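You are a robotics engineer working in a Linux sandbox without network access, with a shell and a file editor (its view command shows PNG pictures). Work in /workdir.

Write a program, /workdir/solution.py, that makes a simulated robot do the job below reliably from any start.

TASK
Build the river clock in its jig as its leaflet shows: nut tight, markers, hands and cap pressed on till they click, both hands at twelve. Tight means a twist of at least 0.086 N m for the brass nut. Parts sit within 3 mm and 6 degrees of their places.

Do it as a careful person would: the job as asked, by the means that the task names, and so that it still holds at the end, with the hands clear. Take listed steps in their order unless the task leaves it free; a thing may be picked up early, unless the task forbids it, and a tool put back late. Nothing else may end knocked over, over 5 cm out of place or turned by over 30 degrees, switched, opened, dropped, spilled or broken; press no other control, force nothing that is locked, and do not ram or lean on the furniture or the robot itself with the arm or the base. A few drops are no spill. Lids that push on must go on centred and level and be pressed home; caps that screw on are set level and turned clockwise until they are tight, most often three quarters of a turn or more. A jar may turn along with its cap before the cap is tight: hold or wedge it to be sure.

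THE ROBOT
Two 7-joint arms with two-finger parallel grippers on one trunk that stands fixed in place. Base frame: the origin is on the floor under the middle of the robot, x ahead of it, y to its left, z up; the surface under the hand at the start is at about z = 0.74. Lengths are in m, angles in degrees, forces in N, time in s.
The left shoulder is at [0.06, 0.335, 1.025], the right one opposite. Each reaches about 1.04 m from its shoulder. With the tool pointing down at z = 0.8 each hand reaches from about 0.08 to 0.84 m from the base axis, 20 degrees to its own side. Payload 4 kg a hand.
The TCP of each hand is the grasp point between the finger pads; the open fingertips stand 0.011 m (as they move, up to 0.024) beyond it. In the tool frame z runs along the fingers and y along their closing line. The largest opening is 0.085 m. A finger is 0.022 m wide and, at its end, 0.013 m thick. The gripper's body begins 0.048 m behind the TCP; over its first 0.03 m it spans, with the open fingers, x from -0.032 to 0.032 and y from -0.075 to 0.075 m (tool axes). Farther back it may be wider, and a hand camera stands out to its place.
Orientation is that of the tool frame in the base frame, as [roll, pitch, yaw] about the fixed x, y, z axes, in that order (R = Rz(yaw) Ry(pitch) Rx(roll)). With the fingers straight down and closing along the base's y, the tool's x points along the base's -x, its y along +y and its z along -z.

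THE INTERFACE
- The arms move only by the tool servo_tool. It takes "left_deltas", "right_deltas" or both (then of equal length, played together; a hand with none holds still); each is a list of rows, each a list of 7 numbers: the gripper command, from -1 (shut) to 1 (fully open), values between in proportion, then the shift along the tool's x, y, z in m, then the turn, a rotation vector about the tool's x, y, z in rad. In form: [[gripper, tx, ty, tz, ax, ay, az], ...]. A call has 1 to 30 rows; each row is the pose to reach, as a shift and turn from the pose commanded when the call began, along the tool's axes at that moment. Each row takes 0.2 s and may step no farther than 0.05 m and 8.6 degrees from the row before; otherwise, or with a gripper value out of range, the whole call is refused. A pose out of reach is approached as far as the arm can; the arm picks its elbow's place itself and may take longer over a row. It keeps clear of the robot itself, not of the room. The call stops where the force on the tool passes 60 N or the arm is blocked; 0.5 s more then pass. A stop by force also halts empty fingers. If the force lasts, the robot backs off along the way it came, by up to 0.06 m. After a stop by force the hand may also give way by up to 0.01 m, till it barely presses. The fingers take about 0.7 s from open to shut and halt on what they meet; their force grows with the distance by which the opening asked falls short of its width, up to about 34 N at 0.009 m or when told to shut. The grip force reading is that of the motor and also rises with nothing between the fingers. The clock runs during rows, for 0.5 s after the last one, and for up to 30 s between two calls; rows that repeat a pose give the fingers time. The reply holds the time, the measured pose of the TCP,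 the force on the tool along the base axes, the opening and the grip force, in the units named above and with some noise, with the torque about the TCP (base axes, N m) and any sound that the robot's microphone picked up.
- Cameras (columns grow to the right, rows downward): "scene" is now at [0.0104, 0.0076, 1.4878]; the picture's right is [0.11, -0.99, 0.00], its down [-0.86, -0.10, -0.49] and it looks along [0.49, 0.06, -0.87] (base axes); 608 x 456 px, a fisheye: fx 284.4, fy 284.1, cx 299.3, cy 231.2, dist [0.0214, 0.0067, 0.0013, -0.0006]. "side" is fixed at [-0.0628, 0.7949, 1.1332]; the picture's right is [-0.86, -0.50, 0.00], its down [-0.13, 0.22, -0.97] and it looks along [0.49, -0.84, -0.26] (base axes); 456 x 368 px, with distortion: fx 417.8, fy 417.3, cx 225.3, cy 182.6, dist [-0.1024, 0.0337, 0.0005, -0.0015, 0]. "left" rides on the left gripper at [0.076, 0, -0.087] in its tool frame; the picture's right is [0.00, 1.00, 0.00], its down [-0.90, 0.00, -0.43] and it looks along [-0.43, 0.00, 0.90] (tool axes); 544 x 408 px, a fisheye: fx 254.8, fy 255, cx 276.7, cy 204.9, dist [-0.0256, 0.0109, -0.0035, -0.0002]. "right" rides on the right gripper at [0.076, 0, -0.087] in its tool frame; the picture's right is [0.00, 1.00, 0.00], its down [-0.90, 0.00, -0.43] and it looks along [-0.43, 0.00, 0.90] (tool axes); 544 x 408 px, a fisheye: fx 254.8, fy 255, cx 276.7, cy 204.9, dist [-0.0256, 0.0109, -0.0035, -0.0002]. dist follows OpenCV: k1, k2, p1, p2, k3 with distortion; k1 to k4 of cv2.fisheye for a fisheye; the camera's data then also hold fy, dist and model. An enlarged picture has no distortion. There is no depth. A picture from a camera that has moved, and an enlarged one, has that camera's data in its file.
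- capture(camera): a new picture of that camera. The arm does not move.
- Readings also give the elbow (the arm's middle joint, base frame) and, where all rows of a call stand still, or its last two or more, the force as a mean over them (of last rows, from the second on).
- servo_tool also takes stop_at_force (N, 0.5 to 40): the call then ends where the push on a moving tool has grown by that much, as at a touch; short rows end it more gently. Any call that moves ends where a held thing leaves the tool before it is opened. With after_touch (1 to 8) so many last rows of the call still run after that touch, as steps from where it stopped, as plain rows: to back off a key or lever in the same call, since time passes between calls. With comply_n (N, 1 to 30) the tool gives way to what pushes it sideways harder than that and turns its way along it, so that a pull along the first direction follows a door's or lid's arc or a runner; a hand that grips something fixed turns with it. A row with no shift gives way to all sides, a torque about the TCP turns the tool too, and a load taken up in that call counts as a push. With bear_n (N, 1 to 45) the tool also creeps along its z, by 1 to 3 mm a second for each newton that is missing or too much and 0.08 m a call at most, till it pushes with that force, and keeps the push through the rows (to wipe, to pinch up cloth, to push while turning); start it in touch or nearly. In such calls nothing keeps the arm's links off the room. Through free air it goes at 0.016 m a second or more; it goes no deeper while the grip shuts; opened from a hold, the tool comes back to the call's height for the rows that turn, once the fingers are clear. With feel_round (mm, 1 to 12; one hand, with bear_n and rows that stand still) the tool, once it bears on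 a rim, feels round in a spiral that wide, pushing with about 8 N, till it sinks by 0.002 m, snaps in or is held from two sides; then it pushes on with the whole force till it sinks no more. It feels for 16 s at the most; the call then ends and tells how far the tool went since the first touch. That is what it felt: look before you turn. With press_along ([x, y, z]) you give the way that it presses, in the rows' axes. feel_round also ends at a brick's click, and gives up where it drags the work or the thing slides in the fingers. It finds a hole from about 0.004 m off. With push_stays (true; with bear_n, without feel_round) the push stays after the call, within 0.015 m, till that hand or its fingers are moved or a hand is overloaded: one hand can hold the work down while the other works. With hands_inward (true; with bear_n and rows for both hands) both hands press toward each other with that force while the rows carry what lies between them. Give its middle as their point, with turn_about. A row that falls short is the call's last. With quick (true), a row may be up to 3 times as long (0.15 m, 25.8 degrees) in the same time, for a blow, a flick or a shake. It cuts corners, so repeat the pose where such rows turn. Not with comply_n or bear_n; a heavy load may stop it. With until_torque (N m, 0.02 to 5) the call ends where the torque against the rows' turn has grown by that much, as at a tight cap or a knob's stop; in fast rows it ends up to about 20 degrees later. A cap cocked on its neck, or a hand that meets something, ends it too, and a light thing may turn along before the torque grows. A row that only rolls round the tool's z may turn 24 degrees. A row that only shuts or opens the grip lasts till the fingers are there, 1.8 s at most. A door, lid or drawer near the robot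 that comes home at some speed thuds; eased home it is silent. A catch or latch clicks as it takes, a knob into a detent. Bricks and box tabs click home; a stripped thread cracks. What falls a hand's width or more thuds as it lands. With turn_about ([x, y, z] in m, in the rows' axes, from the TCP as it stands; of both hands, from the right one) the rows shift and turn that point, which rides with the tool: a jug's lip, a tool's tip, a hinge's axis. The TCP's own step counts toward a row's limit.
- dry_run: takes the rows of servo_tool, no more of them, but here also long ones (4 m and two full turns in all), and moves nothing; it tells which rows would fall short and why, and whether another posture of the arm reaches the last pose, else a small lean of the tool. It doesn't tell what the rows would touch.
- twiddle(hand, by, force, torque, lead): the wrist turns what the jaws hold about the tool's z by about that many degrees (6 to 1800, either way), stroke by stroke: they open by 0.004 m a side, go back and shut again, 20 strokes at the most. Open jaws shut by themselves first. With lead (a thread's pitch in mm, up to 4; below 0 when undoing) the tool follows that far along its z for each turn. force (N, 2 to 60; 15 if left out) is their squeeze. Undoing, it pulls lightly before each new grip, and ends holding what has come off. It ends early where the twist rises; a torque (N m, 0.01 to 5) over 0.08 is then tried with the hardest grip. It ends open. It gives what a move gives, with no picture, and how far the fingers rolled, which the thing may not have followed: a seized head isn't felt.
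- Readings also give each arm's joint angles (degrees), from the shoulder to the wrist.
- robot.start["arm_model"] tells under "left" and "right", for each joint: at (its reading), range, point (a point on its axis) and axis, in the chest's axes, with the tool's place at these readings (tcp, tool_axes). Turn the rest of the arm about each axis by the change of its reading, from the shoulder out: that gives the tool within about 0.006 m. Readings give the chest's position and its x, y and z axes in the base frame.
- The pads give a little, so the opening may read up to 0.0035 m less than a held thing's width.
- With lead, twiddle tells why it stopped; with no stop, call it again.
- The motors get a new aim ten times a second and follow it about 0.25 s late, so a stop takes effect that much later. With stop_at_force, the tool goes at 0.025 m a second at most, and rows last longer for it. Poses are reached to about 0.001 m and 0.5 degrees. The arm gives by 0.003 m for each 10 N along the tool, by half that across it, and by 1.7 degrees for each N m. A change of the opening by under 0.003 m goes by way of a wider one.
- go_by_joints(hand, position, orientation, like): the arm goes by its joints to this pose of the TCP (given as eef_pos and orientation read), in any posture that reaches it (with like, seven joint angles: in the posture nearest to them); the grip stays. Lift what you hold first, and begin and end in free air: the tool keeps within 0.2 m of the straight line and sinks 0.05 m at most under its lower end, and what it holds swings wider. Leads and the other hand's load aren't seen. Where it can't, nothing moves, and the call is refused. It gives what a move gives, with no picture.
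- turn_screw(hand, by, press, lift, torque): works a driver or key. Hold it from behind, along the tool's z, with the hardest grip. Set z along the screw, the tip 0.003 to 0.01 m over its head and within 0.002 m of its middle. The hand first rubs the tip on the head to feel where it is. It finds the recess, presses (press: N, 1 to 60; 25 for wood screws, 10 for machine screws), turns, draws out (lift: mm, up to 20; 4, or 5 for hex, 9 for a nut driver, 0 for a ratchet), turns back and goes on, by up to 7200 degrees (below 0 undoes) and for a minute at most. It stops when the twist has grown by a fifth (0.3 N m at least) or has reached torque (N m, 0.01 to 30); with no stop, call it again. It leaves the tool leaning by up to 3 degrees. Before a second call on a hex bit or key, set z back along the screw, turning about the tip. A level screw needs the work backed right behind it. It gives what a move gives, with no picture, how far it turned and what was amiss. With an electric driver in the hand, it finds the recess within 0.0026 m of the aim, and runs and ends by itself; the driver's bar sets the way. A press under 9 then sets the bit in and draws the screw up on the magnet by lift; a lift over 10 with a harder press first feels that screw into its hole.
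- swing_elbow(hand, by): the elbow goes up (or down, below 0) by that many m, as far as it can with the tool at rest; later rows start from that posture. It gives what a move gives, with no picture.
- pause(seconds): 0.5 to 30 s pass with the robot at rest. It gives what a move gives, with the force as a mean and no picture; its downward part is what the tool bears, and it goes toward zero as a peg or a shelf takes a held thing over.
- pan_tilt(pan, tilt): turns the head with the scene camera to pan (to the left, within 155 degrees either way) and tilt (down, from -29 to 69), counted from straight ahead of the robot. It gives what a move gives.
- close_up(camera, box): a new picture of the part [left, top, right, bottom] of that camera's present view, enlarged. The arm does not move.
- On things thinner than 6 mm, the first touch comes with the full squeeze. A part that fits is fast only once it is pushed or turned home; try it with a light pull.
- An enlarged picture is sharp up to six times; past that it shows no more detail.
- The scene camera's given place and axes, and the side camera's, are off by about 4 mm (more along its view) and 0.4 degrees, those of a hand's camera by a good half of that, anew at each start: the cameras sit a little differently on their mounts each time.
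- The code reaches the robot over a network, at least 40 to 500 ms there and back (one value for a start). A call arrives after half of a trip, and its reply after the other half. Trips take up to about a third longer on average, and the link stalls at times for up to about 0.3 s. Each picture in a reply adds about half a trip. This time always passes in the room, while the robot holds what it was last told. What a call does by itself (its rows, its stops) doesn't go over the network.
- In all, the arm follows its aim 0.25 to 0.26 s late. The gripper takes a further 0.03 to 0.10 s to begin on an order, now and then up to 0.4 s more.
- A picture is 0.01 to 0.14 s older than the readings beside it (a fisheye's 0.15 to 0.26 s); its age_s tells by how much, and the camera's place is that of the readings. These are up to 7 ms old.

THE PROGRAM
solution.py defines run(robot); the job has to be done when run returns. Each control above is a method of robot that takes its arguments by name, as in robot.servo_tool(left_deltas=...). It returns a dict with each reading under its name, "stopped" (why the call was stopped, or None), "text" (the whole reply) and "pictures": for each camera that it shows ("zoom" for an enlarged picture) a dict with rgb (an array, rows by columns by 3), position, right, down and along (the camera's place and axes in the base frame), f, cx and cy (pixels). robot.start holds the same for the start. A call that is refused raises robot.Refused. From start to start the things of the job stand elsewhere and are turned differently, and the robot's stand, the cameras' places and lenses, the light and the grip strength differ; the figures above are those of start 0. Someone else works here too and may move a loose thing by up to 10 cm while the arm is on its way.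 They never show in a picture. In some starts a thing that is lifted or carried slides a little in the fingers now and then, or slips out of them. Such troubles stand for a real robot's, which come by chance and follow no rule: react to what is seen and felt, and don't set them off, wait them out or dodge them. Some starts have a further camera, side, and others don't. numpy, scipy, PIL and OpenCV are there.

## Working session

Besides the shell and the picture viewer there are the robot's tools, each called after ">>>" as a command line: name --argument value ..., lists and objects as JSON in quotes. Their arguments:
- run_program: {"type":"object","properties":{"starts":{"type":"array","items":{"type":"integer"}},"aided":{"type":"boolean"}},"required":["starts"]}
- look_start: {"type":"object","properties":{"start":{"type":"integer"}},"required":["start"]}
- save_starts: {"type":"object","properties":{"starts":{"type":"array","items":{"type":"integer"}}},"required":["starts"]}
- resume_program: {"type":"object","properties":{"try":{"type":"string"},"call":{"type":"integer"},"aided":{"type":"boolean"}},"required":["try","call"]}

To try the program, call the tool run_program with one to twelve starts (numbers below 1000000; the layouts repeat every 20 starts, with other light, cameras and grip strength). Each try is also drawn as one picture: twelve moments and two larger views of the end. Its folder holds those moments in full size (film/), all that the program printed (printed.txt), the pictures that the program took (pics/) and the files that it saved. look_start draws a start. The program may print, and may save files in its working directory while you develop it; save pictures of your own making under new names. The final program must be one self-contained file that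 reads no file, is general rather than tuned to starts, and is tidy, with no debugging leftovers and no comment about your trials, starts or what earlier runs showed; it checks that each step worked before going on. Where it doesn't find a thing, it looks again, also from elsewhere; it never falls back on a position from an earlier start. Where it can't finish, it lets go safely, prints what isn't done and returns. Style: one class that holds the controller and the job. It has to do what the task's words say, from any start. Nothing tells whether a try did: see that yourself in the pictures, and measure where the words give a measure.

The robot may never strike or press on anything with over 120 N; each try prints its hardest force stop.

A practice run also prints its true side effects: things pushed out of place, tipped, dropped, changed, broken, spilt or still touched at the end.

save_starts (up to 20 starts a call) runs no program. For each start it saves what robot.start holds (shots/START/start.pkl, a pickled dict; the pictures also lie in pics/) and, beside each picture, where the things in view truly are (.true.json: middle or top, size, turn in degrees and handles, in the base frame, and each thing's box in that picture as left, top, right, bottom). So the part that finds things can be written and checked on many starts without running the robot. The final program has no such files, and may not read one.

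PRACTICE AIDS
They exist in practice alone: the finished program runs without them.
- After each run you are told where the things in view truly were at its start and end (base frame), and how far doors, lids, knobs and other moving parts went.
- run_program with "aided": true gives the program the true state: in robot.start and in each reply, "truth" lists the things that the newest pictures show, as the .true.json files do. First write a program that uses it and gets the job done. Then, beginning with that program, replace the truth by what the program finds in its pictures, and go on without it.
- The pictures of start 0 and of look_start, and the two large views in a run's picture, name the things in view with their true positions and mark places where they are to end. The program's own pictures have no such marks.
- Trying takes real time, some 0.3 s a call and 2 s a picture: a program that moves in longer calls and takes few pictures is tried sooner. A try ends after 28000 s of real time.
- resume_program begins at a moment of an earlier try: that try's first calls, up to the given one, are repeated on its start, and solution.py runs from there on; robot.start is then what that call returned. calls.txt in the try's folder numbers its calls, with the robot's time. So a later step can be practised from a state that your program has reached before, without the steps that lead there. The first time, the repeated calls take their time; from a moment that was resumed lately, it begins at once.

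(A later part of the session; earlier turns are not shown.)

```bash
cd /workdir; sed -n 860,1260p dev/clock.py
```

```text
        else:
            tcp, turn = self.pose(camera)
            origin, axes = tcp + turn.apply(CAMERA_PLACE), (turn * CAMERA_TURN).as_matrix()
        ray = (point - origin) @ axes
        aside = np.hypot(*ray[:2]) + 1e-9
        middle = [lens["cx"], lens["cy"]] + lens["f"] * np.arctan2(aside, ray[2]) * ray[:2] / aside
        reach = max(30, lens["f"] * half / np.linalg.norm(ray))
        size = np.array(lens["rgb"].shape[1::-1])
        box = np.r_[np.clip(middle - reach, 0, size - 20), np.clip(middle + reach, 20, size)]
        zoom = self.call("close_up", camera=camera, box=box.astype(int).tolist())["pictures"]["zoom"]
        view = SimpleNamespace(
            rgb=zoom["rgb"], f=zoom["f"], centre=np.array([zoom["cx"], zoom["cy"]]),
            axes=np.array([zoom["right"], zoom["down"], zoom["along"]]).T)
        if camera == "scene":
            view.origin = zoom["position"] + self.camera_shift[camera]
        else:
            view.origin = (origin + zoom["position"]) / 2 + turn.apply(self.camera_shift[camera])
            view.tcp = view.origin - turn.apply(CAMERA_PLACE + self.camera_shift[camera])
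            view.in_tool = turn.inv().as_matrix() @ view.axes
        return view

    def look_from(self, hand, eye, yaw, point, half, gap=None):
        """A close-up of a point from the hand's camera, which is brought to eye."""
        self.travel(hand, eye - tool(yaw).apply(CAMERA_PLACE), tool(yaw), gap)
        return self.look(hand, point, half)

    def look_down(self, hand, point, over, half, gap=None):
        return self.look_from(hand, point + over * UP, INWARD[hand], point, half, gap)

    def calibrate(self, hand):
        """Learn from the sight of its own fingers how the hand's camera sits on its mount."""
        shifts = []
        for gap in (0.06, 0.03):
            self.grip(hand, gap)
            tcp, turn = self.pose(hand)
            view = self.look(hand, tcp + turn.apply(0.02 * UP), gap / 2 + 0.02)
            view.origin, view.axes = CAMERA_PLACE, view.in_tool
            pose, score = fit(view, finger_outline(self.state[f"{hand}_opening"]), [0, 0, 0, 0],
                              [8 * MM, 8 * MM, 8 * MM, 0], MM)
            if score > FOUND:
                shifts.append(-pose[:3])
        if not shifts:
            raise RuntimeError(f"the {hand} camera doesn't show its fingers")
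        self.camera_shift[hand] = np.mean(shifts, 0)

    def head_views(self):
        for hand in PARKING:
            self.park(hand)
        self.views = [self.look("scene", np.array([0.48, y, TRAY]), 0.22)
                      for y in (0.34, 0.07, -0.2)]
        return self.views

    def surveys(self, hand):
        """Views of the bench: the last ones, new ones from the head, then some from the hand."""
        yield self.views
        yield self.head_views()
        side = np.sign(PARKING[hand][1])
        yield [self.look_down(hand, np.array([x, 0.05 + side * y, TRAY]), 0.38, 0.2)
               for x, y in ((0.4, 0.25), (0.57, 0.25), (0.57, 0.03), (0.4, 0.03))]

    def rounds(self):
        """Views that can be repeated: the head's, then what the dial hides from the head."""
        self.gap["right"] = 0.03
        yield self.head_views()
        for offset in ((0.06, -0.24, 0.33), (0.15, 0, 0.33)):
            eye = self.jig[:3] + offset
            yield [self.look_from("right", eye, 0, at(eye - [0.06, 0, 0], TRAY), 0.22)]

    # --- The jig and the movement ----------------------------------------------------------------

    def prepare(self):
        """Bring the arms clear of the room and of the head's view, and find the jig."""
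        for hand, place in PARKING.items():
            self.call("go_by_joints", hand=hand, position=list(place),
                      orientation=[180, 0, INWARD[hand]], like=ELBOW_UP)
            self.aim[hand] = self.pose(hand)
        self.call("pan_tilt", pan=6, tilt=58)
        self.lens["scene"] = self.call("capture", camera="scene")["pictures"]["scene"]
        for views in self.surveys("left"):
            rough = spot_jig(views) if views else None
            if rough is None:
                continue
            self.look_down("left", at(rough, POCKET), 0.217, 0.12)
            self.calibrate("left")
            view = self.look("left", at(rough, POCKET), 0.12)
            self.jig, score = fit(view, jig_outline(), rough, [0.025, 0.025, 0, 5], 3 * MM)
            if score > 0.6 * FOUND:
                if views is self.views:
                    self.camera_shift["scene"] += (self.jig - rough)[:3]
                    for view in views:
                        view.origin = view.origin + (self.jig - rough)[:3]
                return
        raise RuntimeError("it isn't to be seen")

    def movement_grip(self, movement, dial):
        """The yaw, width and fingertip height of a grip that has room round the movement."""
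        def room(yaw):
            ends = [movement[:3] + reach * toward(yaw + 90) for reach in np.linspace(-.06, .06, 7)]
            return min(min(apart(end, dial) - DIAL_RADIUS - 0.02,
                           outside(yawed(-self.jig[3]).apply(end - self.jig[:3]),
                                   (-0.1, -0.085), (0.08, 0.085))) for end in ends)

        for yaw in wrap(movement[3], 90) + np.array([-90, 0]):
            if room(yaw) > 0:
                return yaw, CASE_WIDTH, BENCH + CASE_HEIGHT / 2
        return wrap(bearing(movement - dial) + 90, 180) - 90, BUSH_WIDTH, BENCH + 22 * MM

    def fetch_movement(self):
        for views in self.surveys("left"):
            movement, dial = spot_movement(views), spot_dial(views)
            if movement is None or dial is None:
                continue
            yaw, width, z = self.movement_grip(movement, dial)
            self.travel("left", at(movement, BENCH + 0.1), tool(yaw), width + 0.019)
            view = self.look("left", at(movement, BENCH + CASE_HEIGHT), 0.06)
            movement, score = fit_solid(view, case_outline, movement, [0.012, 0.012, 0, 9], 2 * MM)
            if score < 1.3 * FOUND:
                continue
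            if width == CASE_WIDTH:
                yaw += wrap(movement[3] - yaw, 90)
            if not self.settle("left", at(movement, z + fingertip(width)), tool(yaw),
                               [(at(movement, BENCH + 0.09), tool(yaw))], stop_at_force=8):
                raise RuntimeError("the fingers met something on their way down")
            self.take("left", width)
            self.shift("left", 0.022 * UP, step=5 * MM)
            overhang = DIAL_RADIUS + 0.05 - apart(movement, dial)
            if overhang > 0:
                self.shift("left", overhang * toward(bearing(movement - dial)), step=0.01)
            return
        raise RuntimeError("it isn't to be seen")

    def set_movement(self):
        if not self.holds("left"):
            self.fetch_movement()
        (taken, turn), gap = self.taken_from["left"]
        self.vacated = at(taken, BENCH)
        yaw = bearing(turn.apply([1, 0, 0]))
        drop = taken[2] - BENCH
        over = at(self.jig, POSTS + 0.02 + drop)
        self.bring("left", over, tool(yaw + wrap(self.jig[3] - yaw, 90)), over[2])
        self.settle("left", at(self.jig, POCKET + 0.018 + drop))
        self.lower("left", at(self.jig, POCKET + drop), 2.5 * MM, 6)
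        self.grip("left", gap - 7 * MM)
        self.park("left")

    def check_movement(self):
        self.look_down("right", at(self.jig, POCKET), 0.217, 0.12)
        self.calibrate("right")
        view = self.look("right", at(self.jig, POCKET + CASE_HEIGHT), 0.05)
        movement, score = fit_solid(view, case_outline, [*at(self.jig, POCKET), self.jig[3]],
                                    [8 * MM, 8 * MM, 0, 10], 2 * MM)
        if score < FOUND or apart(movement, self.jig) > 4.5 * MM:
            raise RuntimeError("it isn't in the pocket")
        self.axis = movement[:3]
        self.reference = [next(self.rounds())]

    # --- The dial --------------------------------------------------------------------------------

    def clasp_side(self, dial):
        """Where the right hand is to bear on the rim, as an angle from twelve o'clock.

        Both hands must keep off the flat and the jig's posts, and within the arms' reach.
        """
        def cost(side):
            fingers = yawed(-self.jig[3]).apply(
                dial[:3] + 0.115 * toward(dial[3] + side) - self.jig[:3])
            room = apart(np.abs(fingers), (49.5 * MM, 49.5 * MM))
            return abs(side + dial[3] + 105) + abs(side + 90) / 2 + 3000 * max(0, 0.06 - room)

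        return min(range(-130, -49, 5), key=cost)

    def clasp_pose(self, hand, clasp):
        """The pose of a tool whose open fingers lean against the dial's rim.

        clasp: x and y of the dial, height of the fingertips, bearing of the right hand and
        distance of the fingertips from the middle
        """
        side = clasp[3] + 180 * (hand == "left")
        turn = tool(side + 180) * Rotation.from_euler("y", CLASP_LEAN, degrees=True)
        tips = clasp[:3] + clasp[4] * toward(side)
        return tips - turn.apply([11 * MM, 0, fingertip(CLASP_GAP)]), turn

    def carry(self, clasps):
        """Lead both hands through clasps."""
        for first in range(0, len(clasps), 30):
            leg = clasps[first:first + 30]
            paths = {hand: [self.clasp_pose(hand, clasp) for clasp in leg] for hand in PARKING}
            reply = self.call("servo_tool", **self.rows("left", paths["left"]),
                              **self.rows("right", paths["right"]))
            if reply["stopped"] or "out of reach" in reply["text"]:
                self.aim = {hand: self.pose(hand) for hand in PARKING}
                raise RuntimeError(f"both arms: {reply['stopped'] or 'out of reach'}")
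            self.aim = {hand: paths[hand][-1] for hand in PARKING}
            self.clasp = leg[-1]

    def carry_by(self, step, x=0, y=0, z=0, yaw=0, reach=0):
        """Move both hands as one and let them come to rest."""
        change = np.array([x, y, z, yaw, reach])
        count = int(np.linalg.norm(change * [1, 1, 1, 0.002, 1]) / step) + 1
        shares = [*np.arange(1, count + 1) / count, 1, 1]
        self.carry([self.clasp + share * change for share in shares])

    def squeeze(self):
        """Bring the hands together until they press on the rim with the right force."""
        for _ in range(8):
            push = np.subtract(self.state["right_ft_force"], self.state["left_ft_force"]) / 2
            missing = CLASP_FORCE - push @ toward(self.clasp[3])
            if abs(missing) < 2.5:
                return
            self.carry_by(1.5 * MM, reach=-np.clip(missing * 0.6 * MM, -3 * MM, 4 * MM))
        raise RuntimeError("the hands don't get hold of it")

    def unclasp(self):
        """Part the hands and lift them. The robot halts once it notices that the dial is gone."""
        for _ in range(3):
            with suppress(RuntimeError):
                self.carry_by(1.5 * MM, reach=DIAL_RADIUS + 8 * MM - self.clasp[4])
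                break
        self.carry_by(8 * MM, z=CRUISE - self.clasp[2])
        self.clasp = None

    def fetch_dial(self):
        """Clasp the dial between both hands; return its pose."""
        for views in self.surveys("left"):
            dial = spot_dial(views)
            if dial is None:
                continue
            self.park("right")
            view = self.look_down("left", dial[:3], 0.217, 0.115, CLASP_GAP)
            dial, score = fit_dial(view, dial[:3], 0.015)
            if score < FOUND:
                continue
            dial[3] = wrap(dial[3])
            self.clasp = np.array([*at(dial, CRUISE), dial[3] + self.clasp_side(dial),
                                   DIAL_RADIUS + 6 * MM])
            for hand in PARKING:
                self.gap[hand] = CLASP_GAP
                self.rise(hand, CRUISE)
                self.settle(hand, *self.clasp_pose(hand, self.clasp))
            tips = max(dial[2] - DIAL_THICKNESS - 6 * MM, BENCH + 11 * MM)
            self.carry_by(0.02, z=dial[2] + 0.02 - CRUISE)
            if apart(self.see_dial(dial, 0.015), dial) > 4.5 * MM:
                raise RuntimeError("it has been moved")
            self.carry_by(5 * MM, z=tips - self.clasp[2])
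            self.carry_by(2 * MM, reach=-0.012)
            self.squeeze()
            return dial
        raise RuntimeError("it isn't to be seen")

    def carry_dial(self, dial, goal):
        """Lift the dial higher than the shaft and carry it over a goal; return its pose."""
        over = np.array([*at(goal, SHAFT_TIP + 0.015 + DIAL_THICKNESS), goal[3]])
        x, y, z, yaw = over - dial
        self.carry_by(4 * MM, z=z)
        self.squeeze()
        self.carry_by(0.01, x, y, yaw=yaw)
        return self.see_dial(over, 0.015)

    def see_dial(self, guess, span):
        """The pose of the dial between the hands."""
        view = self.look("right", guess[:3], 0.13)
        dial, _ = fit(view, dial_outline(), guess, [span, span, 0.012, 6], 3 * MM)
        dial, score = fit(view, dial_outline(), dial, [2 * MM, 2 * MM, 4 * MM, 2], MM)
        if score < 0.5 * FOUND:
            raise RuntimeError("it isn't seen between the hands")
        return dial

    def sway_down(self, depth, width):
        """Lower the dial while it sways through its place from all sides, to find the shaft."""
        count = 30 if width else 8
        self.carry([self.clasp + [*at(width * np.sin(row * np.pi / 3) * toward(6 * row),
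                                      -depth * row / count), 0, 0] for row in range(1, count + 1)])

    def set_dial(self):
        home = self.fetch_dial()
        dial = self.carry_dial(home, [*self.axis, self.jig[3]])
        for _ in range(4):
            x, y, _ = self.axis - dial[:3]
            yaw = self.jig[3] - dial[3]
            if np.hypot(x, y) < MM and abs(yaw) < 0.7:
                break
            self.carry_by(2 * MM, x, y, yaw=yaw)
            dial = self.see_dial(dial + [x, y, 0, yaw], 4 * MM)
        step = THREAD_TOP + DIAL_THICKNESS
        self.carry_by(2 * MM, z=step + 5 * MM - dial[2])
        dial[2], held_up = step + 5 * MM, False
        while dial[2] > FACE + 3 * MM and dial[2] - self.clasp[2] < DIAL_THICKNESS + 0.02:
            depth = min(0.011, dial[2] - FACE + 2 * MM)
            self.sway_down(depth, 3 * MM * (held_up or dial[2] > step - 2 * MM))
            before, dial = dial[2], self.see_dial(dial - [0, 0, depth / 2, 0], 3 * MM)
            held_up = before - dial[2] < depth / 2
        seated = dial[2] < FACE + 6 * MM
        if not seated:
            dial = self.carry_dial(dial, home)
            self.carry_by(3 * MM, z=max(home[2] - dial[2], BENCH + 0.012 - self.clasp[2]))
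        self.unclasp()
        self.park("left")
        if not seated:
            raise RuntimeError("it didn't go down to its seat")

    def check_dial(self, marked=False):
        view = self.look_down("right", at(self.axis, FACE), 0.217, 0.115)
        dial, score = fit(view, dial_outline(marked), [*at(self.axis, FACE), self.jig[3]],
                          [6 * MM, 6 * MM, 4 * MM, 10], 2 * MM)
        if (score < FOUND or apart(dial, self.axis) > 4 * MM or abs(dial[2] - FACE) > 3 * MM
                or abs(dial[3] - self.jig[3]) > 5.5):
            raise RuntimeError("the dial doesn't sit right in the jig")
        if self.twelve is None:
            self.reference = list(self.rounds())
        self.axis, self.twelve = dial[:3], dial[3]

    # --- Fetching a small part -------------------------------------------------------------------

    def guesses(self, part):
        """Rough poses of a part on its tray, from ever newer looks at the bench."""
        for number, views in enumerate(self.surveys("right")):
            if number == 0 and self.failures:
                continue
            if number or not self.stock:
                self.stock, self.trays = spot_parts(views, self.loose), spot_trays(views)
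            for index, (kind, pose) in enumerate(self.stock):
                if kind is part:
                    del self.stock[index]
                    self.home = pose[:3]
                    yield pose
                    break

    def see(self, part, guess, span, turn):
        """The pose of an upright small part near a guess, its score and the view."""
        guess = np.array(guess)
        view = self.look("right", guess[:3] + part.middle[0] * toward(guess[3]),
                         0.04 + part.middle[0] / 2)
        return *fit_solid(view, partial(part_outline, part), guess,
                          [span, span, 0, turn if part.blade.size else 0], 1.5 * MM), view

    def pinch(self, width=None):
        """Shut the right fingers with their tips borne on the ground, to catch a thin part too."""
        self.move("right", self.aim["right"][0] + self.aim["right"][1].apply(1.5 * MM * UP))
        self.take("right", width)

    def grasp(self, part, guess):
        """Grip an upright part near a guess, at just the right height; False if it isn't there."""
        width = 2 * part.radius
        self.travel("right", guess[:3] + 0.055 * UP, tool(guess[3]), width + 0.011)
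        pose, score, view = self.see(part, guess, 0.01, 12)
        face = project(view, placed(arc(0.75 * part.radius, part.wall), pose[None])[:, :, 0])
        face = cv2.remap(view.rgb, face, None, cv2.INTER_LINEAR)
        if score < FOUND or tray_green(face).mean() > 0.6:
            return False
        self.colours[id(part)] += part_palette(view, part, pose)
        place, shut = pose[:3] + (part.bite + fingertip(width)) * UP, partial(self.take, "right")
        for _ in range(5):
            if not self.settle("right", place, tool(pose[3]), stop_at_force=4):
                if self.height("right") > place[2] - min(part.bite, 0) + 2.5 * MM:
                    raise RuntimeError("the fingers met something on their way down")
                shut = self.pinch
                break
            if np.linalg.norm((self.pose("right")[0] - place) * [0.4, 0.4, 1]) < 0.8 * MM:
                break
            self.anchor("right", place + 3 * MM * UP)
        shut(width)
        self.note_held(pose[:3])
        self.misses = []
        return True

    def note_held(self, origin):
        tcp, turn = self.pose("right")
        self.in_hand = turn.inv().apply(origin - tcp) * [1, 0, 1]
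        self.lifted, self.laid = True, None

    def obtain(self, part, target):
        """Get a part into the fingers; False if it turns out to be on its target already."""
        if self.clicks:
            return False
        if not self.lifted and self.failures < 2:
            if any(self.grasp(part, guess) for guess in self.guesses(part)):
                return True
        return self.retrieve(part, target)

    # --- A small part that has gone astray -------------------------------------------------------

    def obstacles(self):
        """What stands on the bench by now."""
        def on_jig(x, y):
            return self.jig[:3] + yawed(self.jig[3]).apply([x, y, 0]) * MM

        blocks = [block(on_jig(-9.5, 0), TRAY, half=(90 * MM, 85 * MM), yaw=self.jig[3]),
                  block(self.jig, POCKET + 5 * MM, half=(38 * MM, 38 * MM), yaw=self.jig[3]),
                  block(self.jig, RUBBER.seat, half=(28 * MM, 28 * MM), yaw=self.jig[3]),
                  block(self.axis, SHAFT_TIP, BUSH_WIDTH / 2, bottom=RUBBER.seat), *self.trays]
        blocks += [block(on_jig(x, y), POSTS, 7 * MM) for x in (-49.5, 49.5) for y in (-49.5, 49.5)]
        blocks += [block(on_jig(-84, y), POSTS + 11 * MM, 5 * MM) for y in (-26, 26)]
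        blocks += [part_block(part, pose) for part, pose in self.stock + self.mounted]
        if self.twelve is not None:
            blocks.append(block(self.axis, FACE, DIAL_RADIUS, bottom=FACE - DIAL_THICKNESS))
        return blocks

    def ground(self, point):
        """The height of what lies under a point."""
        return max([BENCH] + [one.top for one in self.obstacles()
                              if beside(one, point) < 0 and one.top < point[2] + 3 * MM])
```

```bash
cd /workdir; sed -n 1260,1630p dev/clock.py; cat dev/wrap.py; cat dev/mk.py
```

```text
                              if beside(one, point) < 0 and one.top < point[2] + 3 * MM])

    def follow_trays(self, part):
        """Take stock anew, less a part that is astray, if the head sees that a tray has moved."""
        before, self.trays = self.trays, spot_trays(self.views)
        if len(before) != len(self.trays) or any(
                apart(old.centre, new.centre) > 6 * MM for old, new in zip(before, self.trays)):
            self.stock = spot_parts(self.views, without(self.loose, part))

    def sightings(self, part, seat):
        """Rough places where the middle of a part may have come to lie, the likeliest first."""
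        if self.laid is not None:
            yield self.laid
        home = seat if self.home is None else self.home + part.middle
        way = np.linspace(home, seat, 20)
        for number, (earlier, views) in enumerate(zip(self.reference, self.rounds())):
            if number == 0:
                self.follow_trays(part)
            places, obstacles, shade = [], self.obstacles(), tray_shade(views)
            for view, before in zip(views, earlier):
                for blob in spot_changes(view, before, self.mounted + self.stock):
                    heights = np.arange(SHAFT_TIP, BENCH, -MM)[:, None]
                    sight = through(view.origin, blob.centre, heights)
                    free = np.cumsum(overlap(obstacles, sight) > 2.5 * MM) == 0
                    place = sight[max(0, free.sum() - 7)]
                    astray = min(apart(place, one) for one in way) / 0.03
                    places.append((astray + unlikeness(part, blob, shade, 10), place))
            places.sort(key=lambda pair: pair[0])
            yield from (place for doubt, place in places[:3] if doubt < 6)
            if number == 0:
                yield from (seat + part.entry / 2 * UP, home)
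            yield from (place for _, place in places[:6])

    def examine(self, part, guess, known):
        """Look at a place from two sides, clear of the dial, and fit a part to what is there."""
        def stations(way, near):
            eyes = [at(guess, CRUISE - CAMERA_PLACE[2]) + reach * toward(way)
                    for reach in (near, near + 0.13)]
            return [(eye, (way + 90) % 180) for eye in eyes]

        def cost(option):
            total = option[1] / 10 + abs(wrap(option[0] - 60 * self.examined)) / 1e5
            for eye, yaw in stations(*option):
                total += outside(eye, (0.33, -0.25), (0.6, 0.3))
                total += strain(eye - tool(yaw).apply(CAMERA_PLACE), tool(yaw)) * 5 * MM
                total += sum(max(0, DIAL_RADIUS + 0.015 - apart(through(eye, guess, z), self.axis))
                             for z in (FACE - DIAL_THICKNESS, FACE) if z > guess[2] + 0.01)
            return total

        option = min(itertools.product(range(0, 360, 30), (-0.05, 0, 0.05, 0.1)), key=cost)
        self.examined += 1
        views = [self.look_from("right", eye, yaw, guess, 0.04 + part.middle[0], 0.03)
                 for eye, yaw in stations(*option)]
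        colours = self.colours[id(part)]
        return fit_tumbled(views, part, colours / max(colours.sum(), 1), guess, known)

    def search(self, part, target):
        """How and where a part lies."""
        seat, seen = target[:3] + yawed(target[3]).apply(part.middle), []
        for guess in self.sightings(part, seat):
            if all(np.linalg.norm(guess - other) > 8 * MM for other in seen):
                seen.append(guess)
                known = self.stock + self.mounted * (apart(guess, seat) > 8 * MM)
                found = self.examine(part, guess, known)
                below = apart(found.origin, target) < 4 * MM and found.origin[2] < part.seat - 5 * MM
                if found.score > FOUND and not below:
                    self.laid = found.middle
                    return found
        self.laid = None
        raise RuntimeError("it isn't to be seen")

    def grips(self, part, found):
        """Ways to take a part; the cheapest let the tool stand it up by a change of its lean."""
        head = found.origin + part.wall / 2 * found.up
        under = part.wall / 2 * abs(found.up[2]) + part.radius * np.hypot(*found.up[:2])
        ground = self.ground(found.middle)
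        aloft = head[2] - under - ground > 4 * MM
        floor = head[2] - under - MM if aloft else ground
        above = max(head[2] - floor, under)
        most = 25 if part.blade.size else MOST_LEAN
        for turned, lean, aside in itertools.product(range(0, 360, 15), range(-40, 51, 10),
                                                     np.arange(-7, 8, 3.5) * MM):
            yaw = 45 + wrap(found.yaw + turned - 45)
            sin, cos = np.sin(np.radians(lean)), np.cos(np.radians(lean))
            depth = (above - 11 * MM * abs(sin) - aside * sin) / cos
            turn = tool(yaw, lean)
            up = turn.inv().apply(found.up)
            upright = np.degrees(np.arctan2(up[0], -up[2]))
            later = np.clip(upright, LEAST_LEAN, most) if abs(up[1]) < 0.6 else 0
            if part.blade.size:
                askew = abs(np.sin(np.radians(turned))) + (90 < turned < 270) / 8
            elif found.up[2] > STANDS:
                askew = abs(np.cos(np.radians(turned))) * np.hypot(*found.up[:2]) / 2
            else:
                askew = min(abs(up[1]), 0.5)
            cost = (150 * askew + min(abs(upright - later), 30 + abs(upright - later) / 3)
                    + abs(lean) / 3 + abs(yaw - 90) / 30 + abs(aside) / MM
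                    + 8 * max(0, min(3 * MM, under) - depth) / MM)
            yield SimpleNamespace(
                cost=cost, turn=turn, yaw=yaw, later=later, aloft=aloft,
                plain=lean == 0 and abs(aside) < MM,
                tips=at(head, floor + above) - turn.apply([aside, 0, -depth]),
                gap=max(2 * part.radius, (part.top + part.stem) * abs(up[1])) + 0.011)

    def plan_grip(self, part, found):
        """The best grip for which the gripper has room all the way in and the arm has reach."""
        obstacles, best = self.obstacles() + KEEP_OUT, None
        for grip in sorted(self.grips(part, found), key=lambda grip: grip.cost):
            if best and grip.cost > best.cost:
                break
            back = grip.turn.apply(-UP)
            way = grip.tips + np.array([min(out, 0.07) * back + max(0, out - 0.07) * UP
                                        for out in np.arange(0, 0.13, 0.014)])
            hull = way[:, None] + grip.turn.apply(gripper_hull(grip.gap))
            tcps = [way[0] + 0.024 * back, at(way[-1] + 0.024 * back, CRUISE)]
            grip.cost += (40 * max(0, overlap(obstacles, hull).max() / MM - 1)
                          + 6 * max(strain(tcp, grip.turn) for tcp in tcps)
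                          + 60 * sum(apart(miss.tips, grip.tips) < 0.01
                                     and abs(wrap(miss.yaw - grip.yaw)) < 20
                                     for miss in self.misses))
            if best is None or grip.cost < best.cost:
                best = grip
        return best

    def pick_up(self, part, found, grip):
        """Take a part however it lies; False if a light pull doesn't move it."""
        back = grip.turn.apply(-UP)
        place = grip.tips + fingertip(2 * part.radius) * back
        self.travel("right", place + 0.07 * back, grip.turn, grip.gap)
        try:
            if self.move("right", place + 0.012 * back, step=5 * MM, stop_at_force=4):
                self.move("right", place - 3 * MM * back * (not grip.aloft), step=2 * MM,
                          stop_at_force=4)
            if (self.pose("right")[0] - place) @ back > 5 * MM:
                raise RuntimeError("the fingers met something on their way down")
            self.pinch() if part.wall < 4 * MM else self.take("right")
            self.note_held(found.origin)
            self.anchor("right", self.pose("right")[0])
            free = self.shift("right", 8 * MM * back, 1.5 * MM, stop_at_force=5)
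            if not self.holds("right"):
                raise RuntimeError("it slipped out of the fingers")
            if not free:
                self.grip("right", grip.gap)
            return free
        finally:
            self.move("right", place + 0.07 * back, step=0.01)

    def lay_down(self, part, lean=0):
        """Set the held part down, with the tool at a lean, on a flat place that has room."""
        if part is RUBBER:
            rest, lean = self.vacated, max(lean, 0)
        elif part.blade.size and self.trays:
            rest = at(self.trays[0].centre, self.trays[0].top)
        else:
            rest = at(self.axis, FACE) + 0.043 * toward(self.twelve - 45)
        turn = tool(60 if part is RUBBER else LEAN_YAW, lean)
        self.travel("right", rest + (part.stem + 0.018) * UP - turn.apply(self.in_hand), turn)
        if not self.holds("right"):
            raise RuntimeError("it slipped out of the fingers")
        self.probe("right", 0.035, 3, 1.5 * MM)
        self.grip("right", self.state["right_opening"] + 0.01)
        self.shift("right", turn.apply(-0.025 * UP) + 0.02 * UP, 6 * MM)
        self.laid, self.misses = rest + 7 * MM * UP + turn.apply([part.middle[0], 0, 0]), []

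    def retrieve(self, part, target):
        """Find a part again, stand it up and grip it; False if it is on its target."""
        if self.holds("right"):
            self.lay_down(part)
        for _ in range(4):
            found = self.search(part, target)
            upright = found.up[2] > STANDS
            arrived = (upright and apart(found.origin, target) < 3 * MM
                       and found.origin[2] < part.seat + part.entry + 3 * MM
                       and not (part.blade.size and abs(wrap(found.yaw - target[3])) > 3))
            grip = self.plan_grip(part, found)
            self.misses.append(grip)
            if arrived and len(self.misses) == 1:
                return False
            levels = [self.ground(found.middle) + part.stem]
            levels += [TRAY for tray in self.trays if beside(tray, found.origin) < 0]
            level = min(levels, key=lambda z: abs(z - found.origin[2] - MM))
            if (upright and grip.plain and abs(level - found.origin[2]) < 6 * MM
                    and len(self.misses) < 3):
                yaw = 45 + wrap(found.yaw - 45) if part.blade.size else grip.yaw
                if self.grasp(part, np.r_[at(found.origin, level), yaw]):
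                    return True
            if self.pick_up(part, found, grip):
                self.lay_down(part, grip.later)
            elif arrived:
                return False
        raise RuntimeError("it won't stand up")

    # --- Setting the small parts -----------------------------------------------------------------

    def offer(self, part, target):
        """Carry the held part over its target; return the TCP's place for its seat, and a view."""
        drop, yaw = self.in_hand[2], target[3]
        self.bring("right", at(target, SHAFT_TIP + 0.012 + part.stem + drop), tool(yaw),
                   TRAY + 0.014 + max(part.stem, -part.bite / 2) + drop)
        if part.stem:
            self.settle("right", at(target, FACE + 0.012 + part.stem + drop))
        if not self.holds("right", 2 * part.radius):
            raise RuntimeError("it slipped out of the fingers")
        tcp, turn = self.pose("right")
        offset = turn.apply(self.in_hand)
        held, score, view = self.see(part, [*(tcp + offset), yaw], 3 * MM, 15)
        if score > FOUND:
            offset = held[:3] - view.tcp
            if part.blade.size:
                self.move("right", self.aim["right"][0], yawed(yaw - held[3]) * turn)
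        return at(target[:3] - offset, part.seat + drop), view

    def release(self, part):
        self.grip("right", 2 * part.radius + 5.5 * MM)
        self.laid = None

    def confirm(self, part, target):
        """See from above that a part sits on the shaft; return its pose."""
        self.rise("right", SHAFT_TIP + 0.03)
        self.gap["right"] = 2 * part.radius + 0.02
        self.settle("right", at(target, SHAFT_TIP + 0.035))
        pose, score, _ = self.see(part, target, 4 * MM, 12)
        if score < 0.6 * FOUND or apart(pose, target) > 2.5 * MM:
            raise RuntimeError("it doesn't sit on the shaft")
        return pose

    def note_set(self, part, pose):
        self.loose = without(self.loose, part)
        self.mounted.append((part, pose))

    def on_shaft(self, part, yaw):
        return np.r_[at(self.axis, part.seat), yaw]

    def set_washer(self, part):
        target = self.on_shaft(part, 90)
        if self.obtain(part, target):
            self.lower("right", self.offer(part, target)[0], part.entry)
            self.release(part)
        self.confirm(part, target)
        self.note_set(part, target)

    def start_thread(self, target):
        """Put the held nut on its thread and give it a first turn."""
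        self.lower("right", self.offer(NUT, target)[0], NUT.entry)
        if self.height("right") > NUT.seat + 5.5 * MM + self.in_hand[2]:
            self.bear("right", 5, feel_round=3)
        place, turn = self.aim["right"]
        self.follow("right", line("right", [(place, turn), (place, tool(target[3] - 140))], MM),
                    bear_n=4)
        self.anchor("right", self.pose("right")[0])
        self.grip("right", 2 * NUT.radius + 8 * MM)

    def set_nut(self):
        target = self.on_shaft(NUT, 130)
        height = NUT.seat + 3 * MM + fingertip(2 * NUT.radius)
        if self.obtain(NUT, target):
            self.start_thread(target)
        else:
            self.travel("right", at(target, height), tool(target[3] - 140), 2 * NUT.radius + 8 * MM)
        for _ in range(9):
            self.aim["right"] = (self.aim["right"][0], tool(target[3] - 140))
            self.anchor("right", at((self.pose("right")[0] + target[:3]) / 2, height))
            reply = self.call("twiddle", hand="right", by=360, force=15, torque=NUT_TORQUE,
                              lead=NUT_LEAD)
            self.aim["right"], self.gap["right"] = self.pose("right"), self.state["right_opening"]
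            if "rose to the torque" in reply["text"]:
                break
            if abs(self.gap["right"] - 2 * NUT.radius - 8 * MM) > 4 * MM:
                raise RuntimeError("the fingers lost it")
        else:
            raise RuntimeError("it doesn't come tight")
        self.confirm(NUT, target)
        self.note_set(NUT, target)

    def insert(self, part, place, force=3):
        """Press the held part home until it clicks, and let go of it."""
        self.lower("right", place, part.entry, force)
        if not self.clicks:
            self.probe("right", part.entry + 9 * MM, 15, 1.5 * MM)
        if not (self.clicks or self.holds("right")):
            raise RuntimeError("it slipped out of the fingers")
        self.release(part)

    def press(self, part, target):
        """Press a part home with the fingertips, unless it has clicked."""
        if not self.clicks:
            gap = 2 * part.bore + MM if part.bore else 0
            seated = part.seat + part.top + fingertip(gap)
            self.travel("right", at(target, seated + 0.014), tool(target[3]), gap)
            self.probe("right", 0.022, 20, 1.5 * MM)
            if not self.clicks and abs(self.height("right") - seated) > 1.5 * MM:
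                raise RuntimeError("it didn't click")

    def set_marker(self, hour):
        part = marker(hour)
        hole = np.r_[at(self.axis + HOUR_RADIUS * toward(self.twelve - 30 * hour), FACE), 90]
        if self.obtain(part, hole):
            place, view = self.offer(part, hole)
            seen, score = fit(view, arc(hole_radius(hour), 0), hole, [4 * MM, 4 * MM, 0, 0], MM)
            if score > FOUND:
                place += (seen - hole)[:3]
                self.twelve += wrap(bearing(seen[:3] - self.axis) - bearing(hole[:3] - self.axis)) / 2
            self.insert(part, place)
        self.press(part, hole)
        self.note_set(part, hole)

    def set_on_tip(self, part):
        """Press a hand, pointing to twelve, or the cap onto the shaft."""
        target = self.on_shaft(part, self.jig[3] + (self.twelve - self.jig[3]) / 2
                               if part.blade.size else 90)
        if self.obtain(part, target):
            self.insert(part, self.offer(part, target)[0], 5 if part.blade.size else 3)
        self.press(part, target)
        if abs(self.confirm(part, target)[3] - target[3]) > 5:
            raise RuntimeError("it doesn't point to twelve")
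        self.note_set(part, target)

    # --- The job ---------------------------------------------------------------------------------

    def steps(self):
        return [
            ("finding the jig", self.prepare),
            ("movement", self.set_movement),
            ("movement check", self.check_movement),
            ("rubber washer", partial(self.set_washer, RUBBER)),
            ("dial", self.set_dial),
            ("dial check", self.check_dial),
            ("steel washer", partial(self.set_washer, STEEL)),
            ("nut", self.set_nut),
            ("dial check", self.check_dial),
            *((f"marker {hour}", partial(self.set_marker, hour))
              for hour in (12, 3, 6, 9, 4, 5, 7, 8, 10, 11, 1, 2)),
            ("dial check", partial(self.check_dial, True)),
            ("hour hand", partial(self.set_on_tip, HOUR)),
            ("minute hand", partial(self.set_on_tip, MINUTE)),
            ("cap", partial(self.set_on_tip, CAP)),
        ]

    def attempt(self, name, step):
        """Do a step, anew if it goes wrong; whether it worked."""
        self.begin_step()
        for _ in range(TRIES):
            try:
                step()
                return True
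            except (RuntimeError, self.robot.Refused) as trouble:
                print(f"{name}: {trouble}")
                self.failures += 1
        return False

    def clear_away(self, hand):
        self.put_back(hand)
        self.park(hand)

    def build(self):
        steps = self.steps()
        while steps and self.attempt(*steps[0]):
            steps.pop(0)
        for hand in ("right", "left"):
            self.attempt(f"clearing the {hand} hand", partial(self.clear_away, hand))
        if steps:
            print("Not done:", ", ".join(name for name, _ in steps))
        else:
            print("The clock is built.")


def run(robot):
    ClockBuilder(robot).build()


# ================= development wrapper =================
import pickle as _pk, sys as _sys, traceback as _tb, re as _re
_LOG = open('trace.txt', 'w'); _OV = []; _N = [0]; _STEP = ['']
def _log(*a): print(*a, file=_LOG); _LOG.flush()
def _r(v, k=1000): return '[' + ' '.join(f'{x*k:.1f}' for x in v) + ']'
_fit = fit
def fit(view, outline, guess, spans, step):
    pose, score = _fit(view, outline, guess, spans, step)
    f = _sys._getframe(1); name = f.f_code.co_name
    if name == 'fit_solid':
        if 'finer' not in f.f_locals: return pose, score
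        guess = f.f_locals['guess']; f = f.f_back; name = f.f_code.co_name
    if name in ('see', 'fit_dial', 'see_dial'): name += '<' + f.f_back.f_code.co_name
    _log(f'    FIT#{len(_OV)} {name} score {score:.2f} at {_r(pose[:3])} yaw {pose[3]:.1f} d {_r(pose[:3]-np.array(guess)[:3])} {pose[3]-guess[3]:.1f}')
    uv = project(view, placed(outline, np.array([pose])))[0, :, 0]
    c = (uv.min(0)+uv.max(0))/2; r = np.ptp(uv, axis=0).max()*0.75+25
    A = np.array([[160/r, 0, 160-160/r*c[0]], [0, 160/r, 160-160/r*c[1]]])
    im = cv2.warpAffine(view.rgb, A, (320, 320), flags=cv2.INTER_AREA)
    for p in uv @ A[:, :2].T + A[:, 2]: cv2.circle(im, tuple(np.round(p*16).astype(int)), 14, (255, 0, 255), -1, cv2.LINE_AA, 4)
    _OV.append((f'{len(_OV)} {_STEP[0]} {name.split("<")[-1]} {score:.2f}', cv2.imencode('.jpg', im[..., ::-1])[1].tobytes()))
    return pose, score
_NAMES = {id(v): k for k, v in list(globals().items()) if isinstance(v, SimpleNamespace)}
_TRUE = dict(RUBBER='rubber', STEEL='steel', NUT='nut', BRASS='brass hour', MAPLE='maple', HOUR='hour hand', MINUTE='minute', CAP='cap')
_CASES, _CHANGES, _B = [], [], [None]
def _pack(v): return {**vars(v), 'rgb': cv2.imencode('.jpg', v.rgb, [1, 95])[1]}
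def _unpack(v): return SimpleNamespace(**{**v, 'rgb': cv2.imdecode(v['rgb'], 1)})
def _things():
    th = _B[0].state.get('truth') or []
    return th['things'] if isinstance(th, dict) else th
_fit_tumbled = fit_tumbled
def fit_tumbled(views, part, colours, guess, known):
    f = _fit_tumbled(views, part, colours, guess, known); name = _NAMES[id(part)]
    th = sorted([t for t in _things() if _TRUE[name] in t['name']], key=lambda t: apart(t['centre'], guess))[:1]
    _log(f'    TUMBLED#{len(_CASES)} {name} ev {f.evidence:.0f} score {f.score:.2f} guess {_r(guess)} at {_r(f.middle)} yaw {f.yaw:.0f} tilt {f.tilt:.0f}', *[f"TRUE {_r(t['centre'])} {t['yaw']} {t['tilt']}" for t in th])
    _CASES.append(dict(part=name, guess=guess, views=[_pack(v) for v in views], found=vars(f), truth=th, step=_STEP[0], colours=colours.astype('f2'), known=[(_NAMES[id(p)], q) for p, q in known])); return f
_spot_changes = spot_changes
def spot_changes(view, earlier, known):
    out = _spot_changes(view, earlier, known); _log('    CHANGES', *[_r(p.centre[:2]) for p in out][:8])
    _CHANGES.append(dict(view=_pack(view), earlier=_pack(earlier), known=[(_NAMES[id(p)], q) for p, q in known], step=_STEP[0])); return out
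class Logged(ClockBuilder):
    seen = []
    def call(self, control, **kw):
        _N[0] += 1; reply = super().call(control, **kw)
        if 't' in reply and control != 'dry_run' and (_sys._getframe(1).f_code.co_name != 'anchor' or reply['stopped']):
            h = kw.get('hand') or ('left' if 'left_deltas' in kw else 'right'); s = self.state
            f = _sys._getframe(1); names = []
            while f and f.f_code.co_name != 'attempt': names.append(f.f_code.co_name); f = f.f_back
            extra = [l[:110] for l in reply['text'].split('\n') if not l.startswith(('t:', 'left_', 'right_', 'chest', 'head', 'stops so far', 'truth', 'hardest')) and 'joints allow' not in l]
            extra = [_re.sub(r'the force on the tool changed.*', 'touch', e).replace('the commanded pose is now', '') for e in extra if e]
            o = s[h+'_orientation']
            if 'left_deltas' in kw and 'right_deltas' in kw:
                extra = [f"| r {_r(s['right_eef_pos'])} F{_r(s['right_ft_force'],1)}"] + extra
            _log(f"{_N[0]} t{s['t']} {'<'.join([n for n in names if n not in ('follow','move','carry')][:2])} {h[0]} {_r(s[h+'_eef_pos'])} {o[0]%360:.1f},{o[1]:.1f},{o[2]:.1f} F{_r(s[h+'_ft_force'],1)} op{s[h+'_opening']*1000:.1f}", *extra, *([f"ELBOW {s['right_elbow']}"] if s['right_elbow'][1] < -0.36 else []))
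        return reply
    def look(self, camera, point, half):
        v = super().look(camera, point, half)
        self.seen.append((_N[0], _STEP[0], {k: x for k, x in vars(v).items() if k != 'rgb'})); return v
    def plan_grip(self, part, found):
        g = super().plan_grip(part, found); lean = -g.turn.as_euler('xyz', degrees=True)[1]
        _log(f'    PLAN cost {g.cost:.0f} yaw {g.yaw:.0f} lean {lean:.0f} later {g.later:.0f} tips {_r(g.tips)} plain {g.plain} ground {self.ground(found.middle):.3f}'); return g
    countdown = None
    def offer(self, part, target):
        if _STEP[0] not in self.dropped and _re.search(DROP, _STEP[0]):
            self.dropped = self.dropped + (_STEP[0],); rng = np.random.default_rng(int(self.state['t'] * 10))
            self.countdown = int(rng.integers(2, 5) if rng.random() < 0.2 else rng.integers(5, 38 if part.stem else 30))
        return super().offer(part, target)
    dropped = ()
    def follow(self, hand, poses, **options):
        if self.countdown is not None and hand == 'right':
            if self.countdown >= len(poses) and not options: self.countdown -= len(poses)
            else:
                n = 0 if options else self.countdown; self.countdown = None
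                if n > 20: super().follow(hand, poses[:n - 5]); poses, n = poses[n - 5:], 5
                poses = (list(poses) + [poses[-1]] * 4)[:n + 4]; rows = self.rows(hand, poses)
                for row in rows['right_deltas'][n:]: row[0] = 2 * (self.state['right_opening'] + 0.008) / FULL_OPENING - 1
                _log('    DROP at', _r(poses[n][0])); self.call('servo_tool', **rows); self.aim[hand] = poses[-1]
                self.gap[hand] = self.state['right_opening']; self.rise(hand, self.aim[hand][0][2] + 0.02); self.grip(hand, 0)
                raise RuntimeError('forced drop')
        return super().follow(hand, poses, **options)
    def steps(self):
        return super().steps()[FIRST:LAST]
    def attempt(self, name, step):
        self.count = getattr(self, 'count', -1) + 1; _STEP[0] = name
        d = {k: v for k, v in vars(self).items() if k not in ('robot', 'lens', 'views', 'reference')}
        d['state'] = {k: v for k, v in self.state.items() if k not in ('pictures', 'truth')}
        d['loose'] = [_NAMES[id(p)] for p in self.loose]
        for k in ('stock', 'mounted'): d[k] = [(_NAMES[id(p)], q) for p, q in d[k]]
        d['colours'] = {_NAMES[k]: c.astype('f2') if c.any() else 0 for k, c in self.colours.items()}
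        if self.count < 7 or self.count == FIRST: REFS[self.count] = ([_pack(v) for v in self.views], [[_pack(v) for v in g] for g in self.reference])
        STATES[self.count] = (_N[0], _pk.dumps(d))
        _log(f'== step {self.count} {name} after call {_N[0]}')
        def traced():
            try: step()
            except Exception as e:
                _log('!! ', name, repr(e))
                raise
        ok = super().attempt(name, traced)
        if not ok and GO_ON and name.startswith(('rubber', 'steel', 'nut', 'marker', 'hour', 'minute', 'cap')):
            print('SKIPPED', name); super().attempt('clear', partial(self.put_back, 'right')); return True
        return ok
STATES, REFS = {}, {}; GO_ON = False
def restore(robot):
    old = _pk.load(open(RESUME, 'rb')); b = Logged.__new__(Logged); _N[0], d = old['states'][FIRST]; vars(b).update(_pk.loads(d))
    views, ref = old['refs'][max(k for k in old['refs'] if k <= FIRST)]
    b.robot, b.lens, b.views, b.reference = robot, old['lens'], [_unpack(v) for v in views], [[_unpack(v) for v in g] for g in ref]; b.count -= 1
    b.loose = [globals()[n] for n in b.loose]
    b.colours = {id(globals()[k]): np.zeros((48, 48, 48)) + c for k, c in b.colours.items()}
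    for k in ('stock', 'mounted'): setattr(b, k, [(globals()[n], q) for n, q in getattr(b, k)])
    return b
def run(robot):
    b = _B[0] = restore(robot) if RESUME else Logged(robot)
    try: b.build()
    except Exception: print(_tb.format_exc()[-900:])
    print('t', b.state.get('t'), 'calls', _N[0])
    _pk.dump(dict(states=STATES, refs=REFS, lens=b.lens, ov=_OV, seen=b.seen, cases=_CASES, changes=_CHANGES), open('dev.pkl', 'wb'))
"""mk.py [first] [last] [resume run folder]: build the logged solution.py"""
import sys,pickle,os
a=sys.argv[1:]+[None]*3
first=int(a[0] or 0); last=int(a[1]) if a[1] and a[1]!='-' else None; res=a[2] and f'/workdir/runs/{a[2]}/dev.pkl'
drop=os.environ.get("DROP","^$"); extra=open(os.environ['EXTRA']).read() if 'EXTRA' in os.environ else ''
open('/workdir/solution.py','w').write(open('/workdir/dev/clock.py').read()+f'\nFIRST, LAST, RESUME, DROP = {first}, {last}, {res!r}, {drop!r}\n'+open('/workdir/dev/wrap.py').read()+extra)
if res: print('call',pickle.load(open(res,'rb'))['states'][first][0])
```

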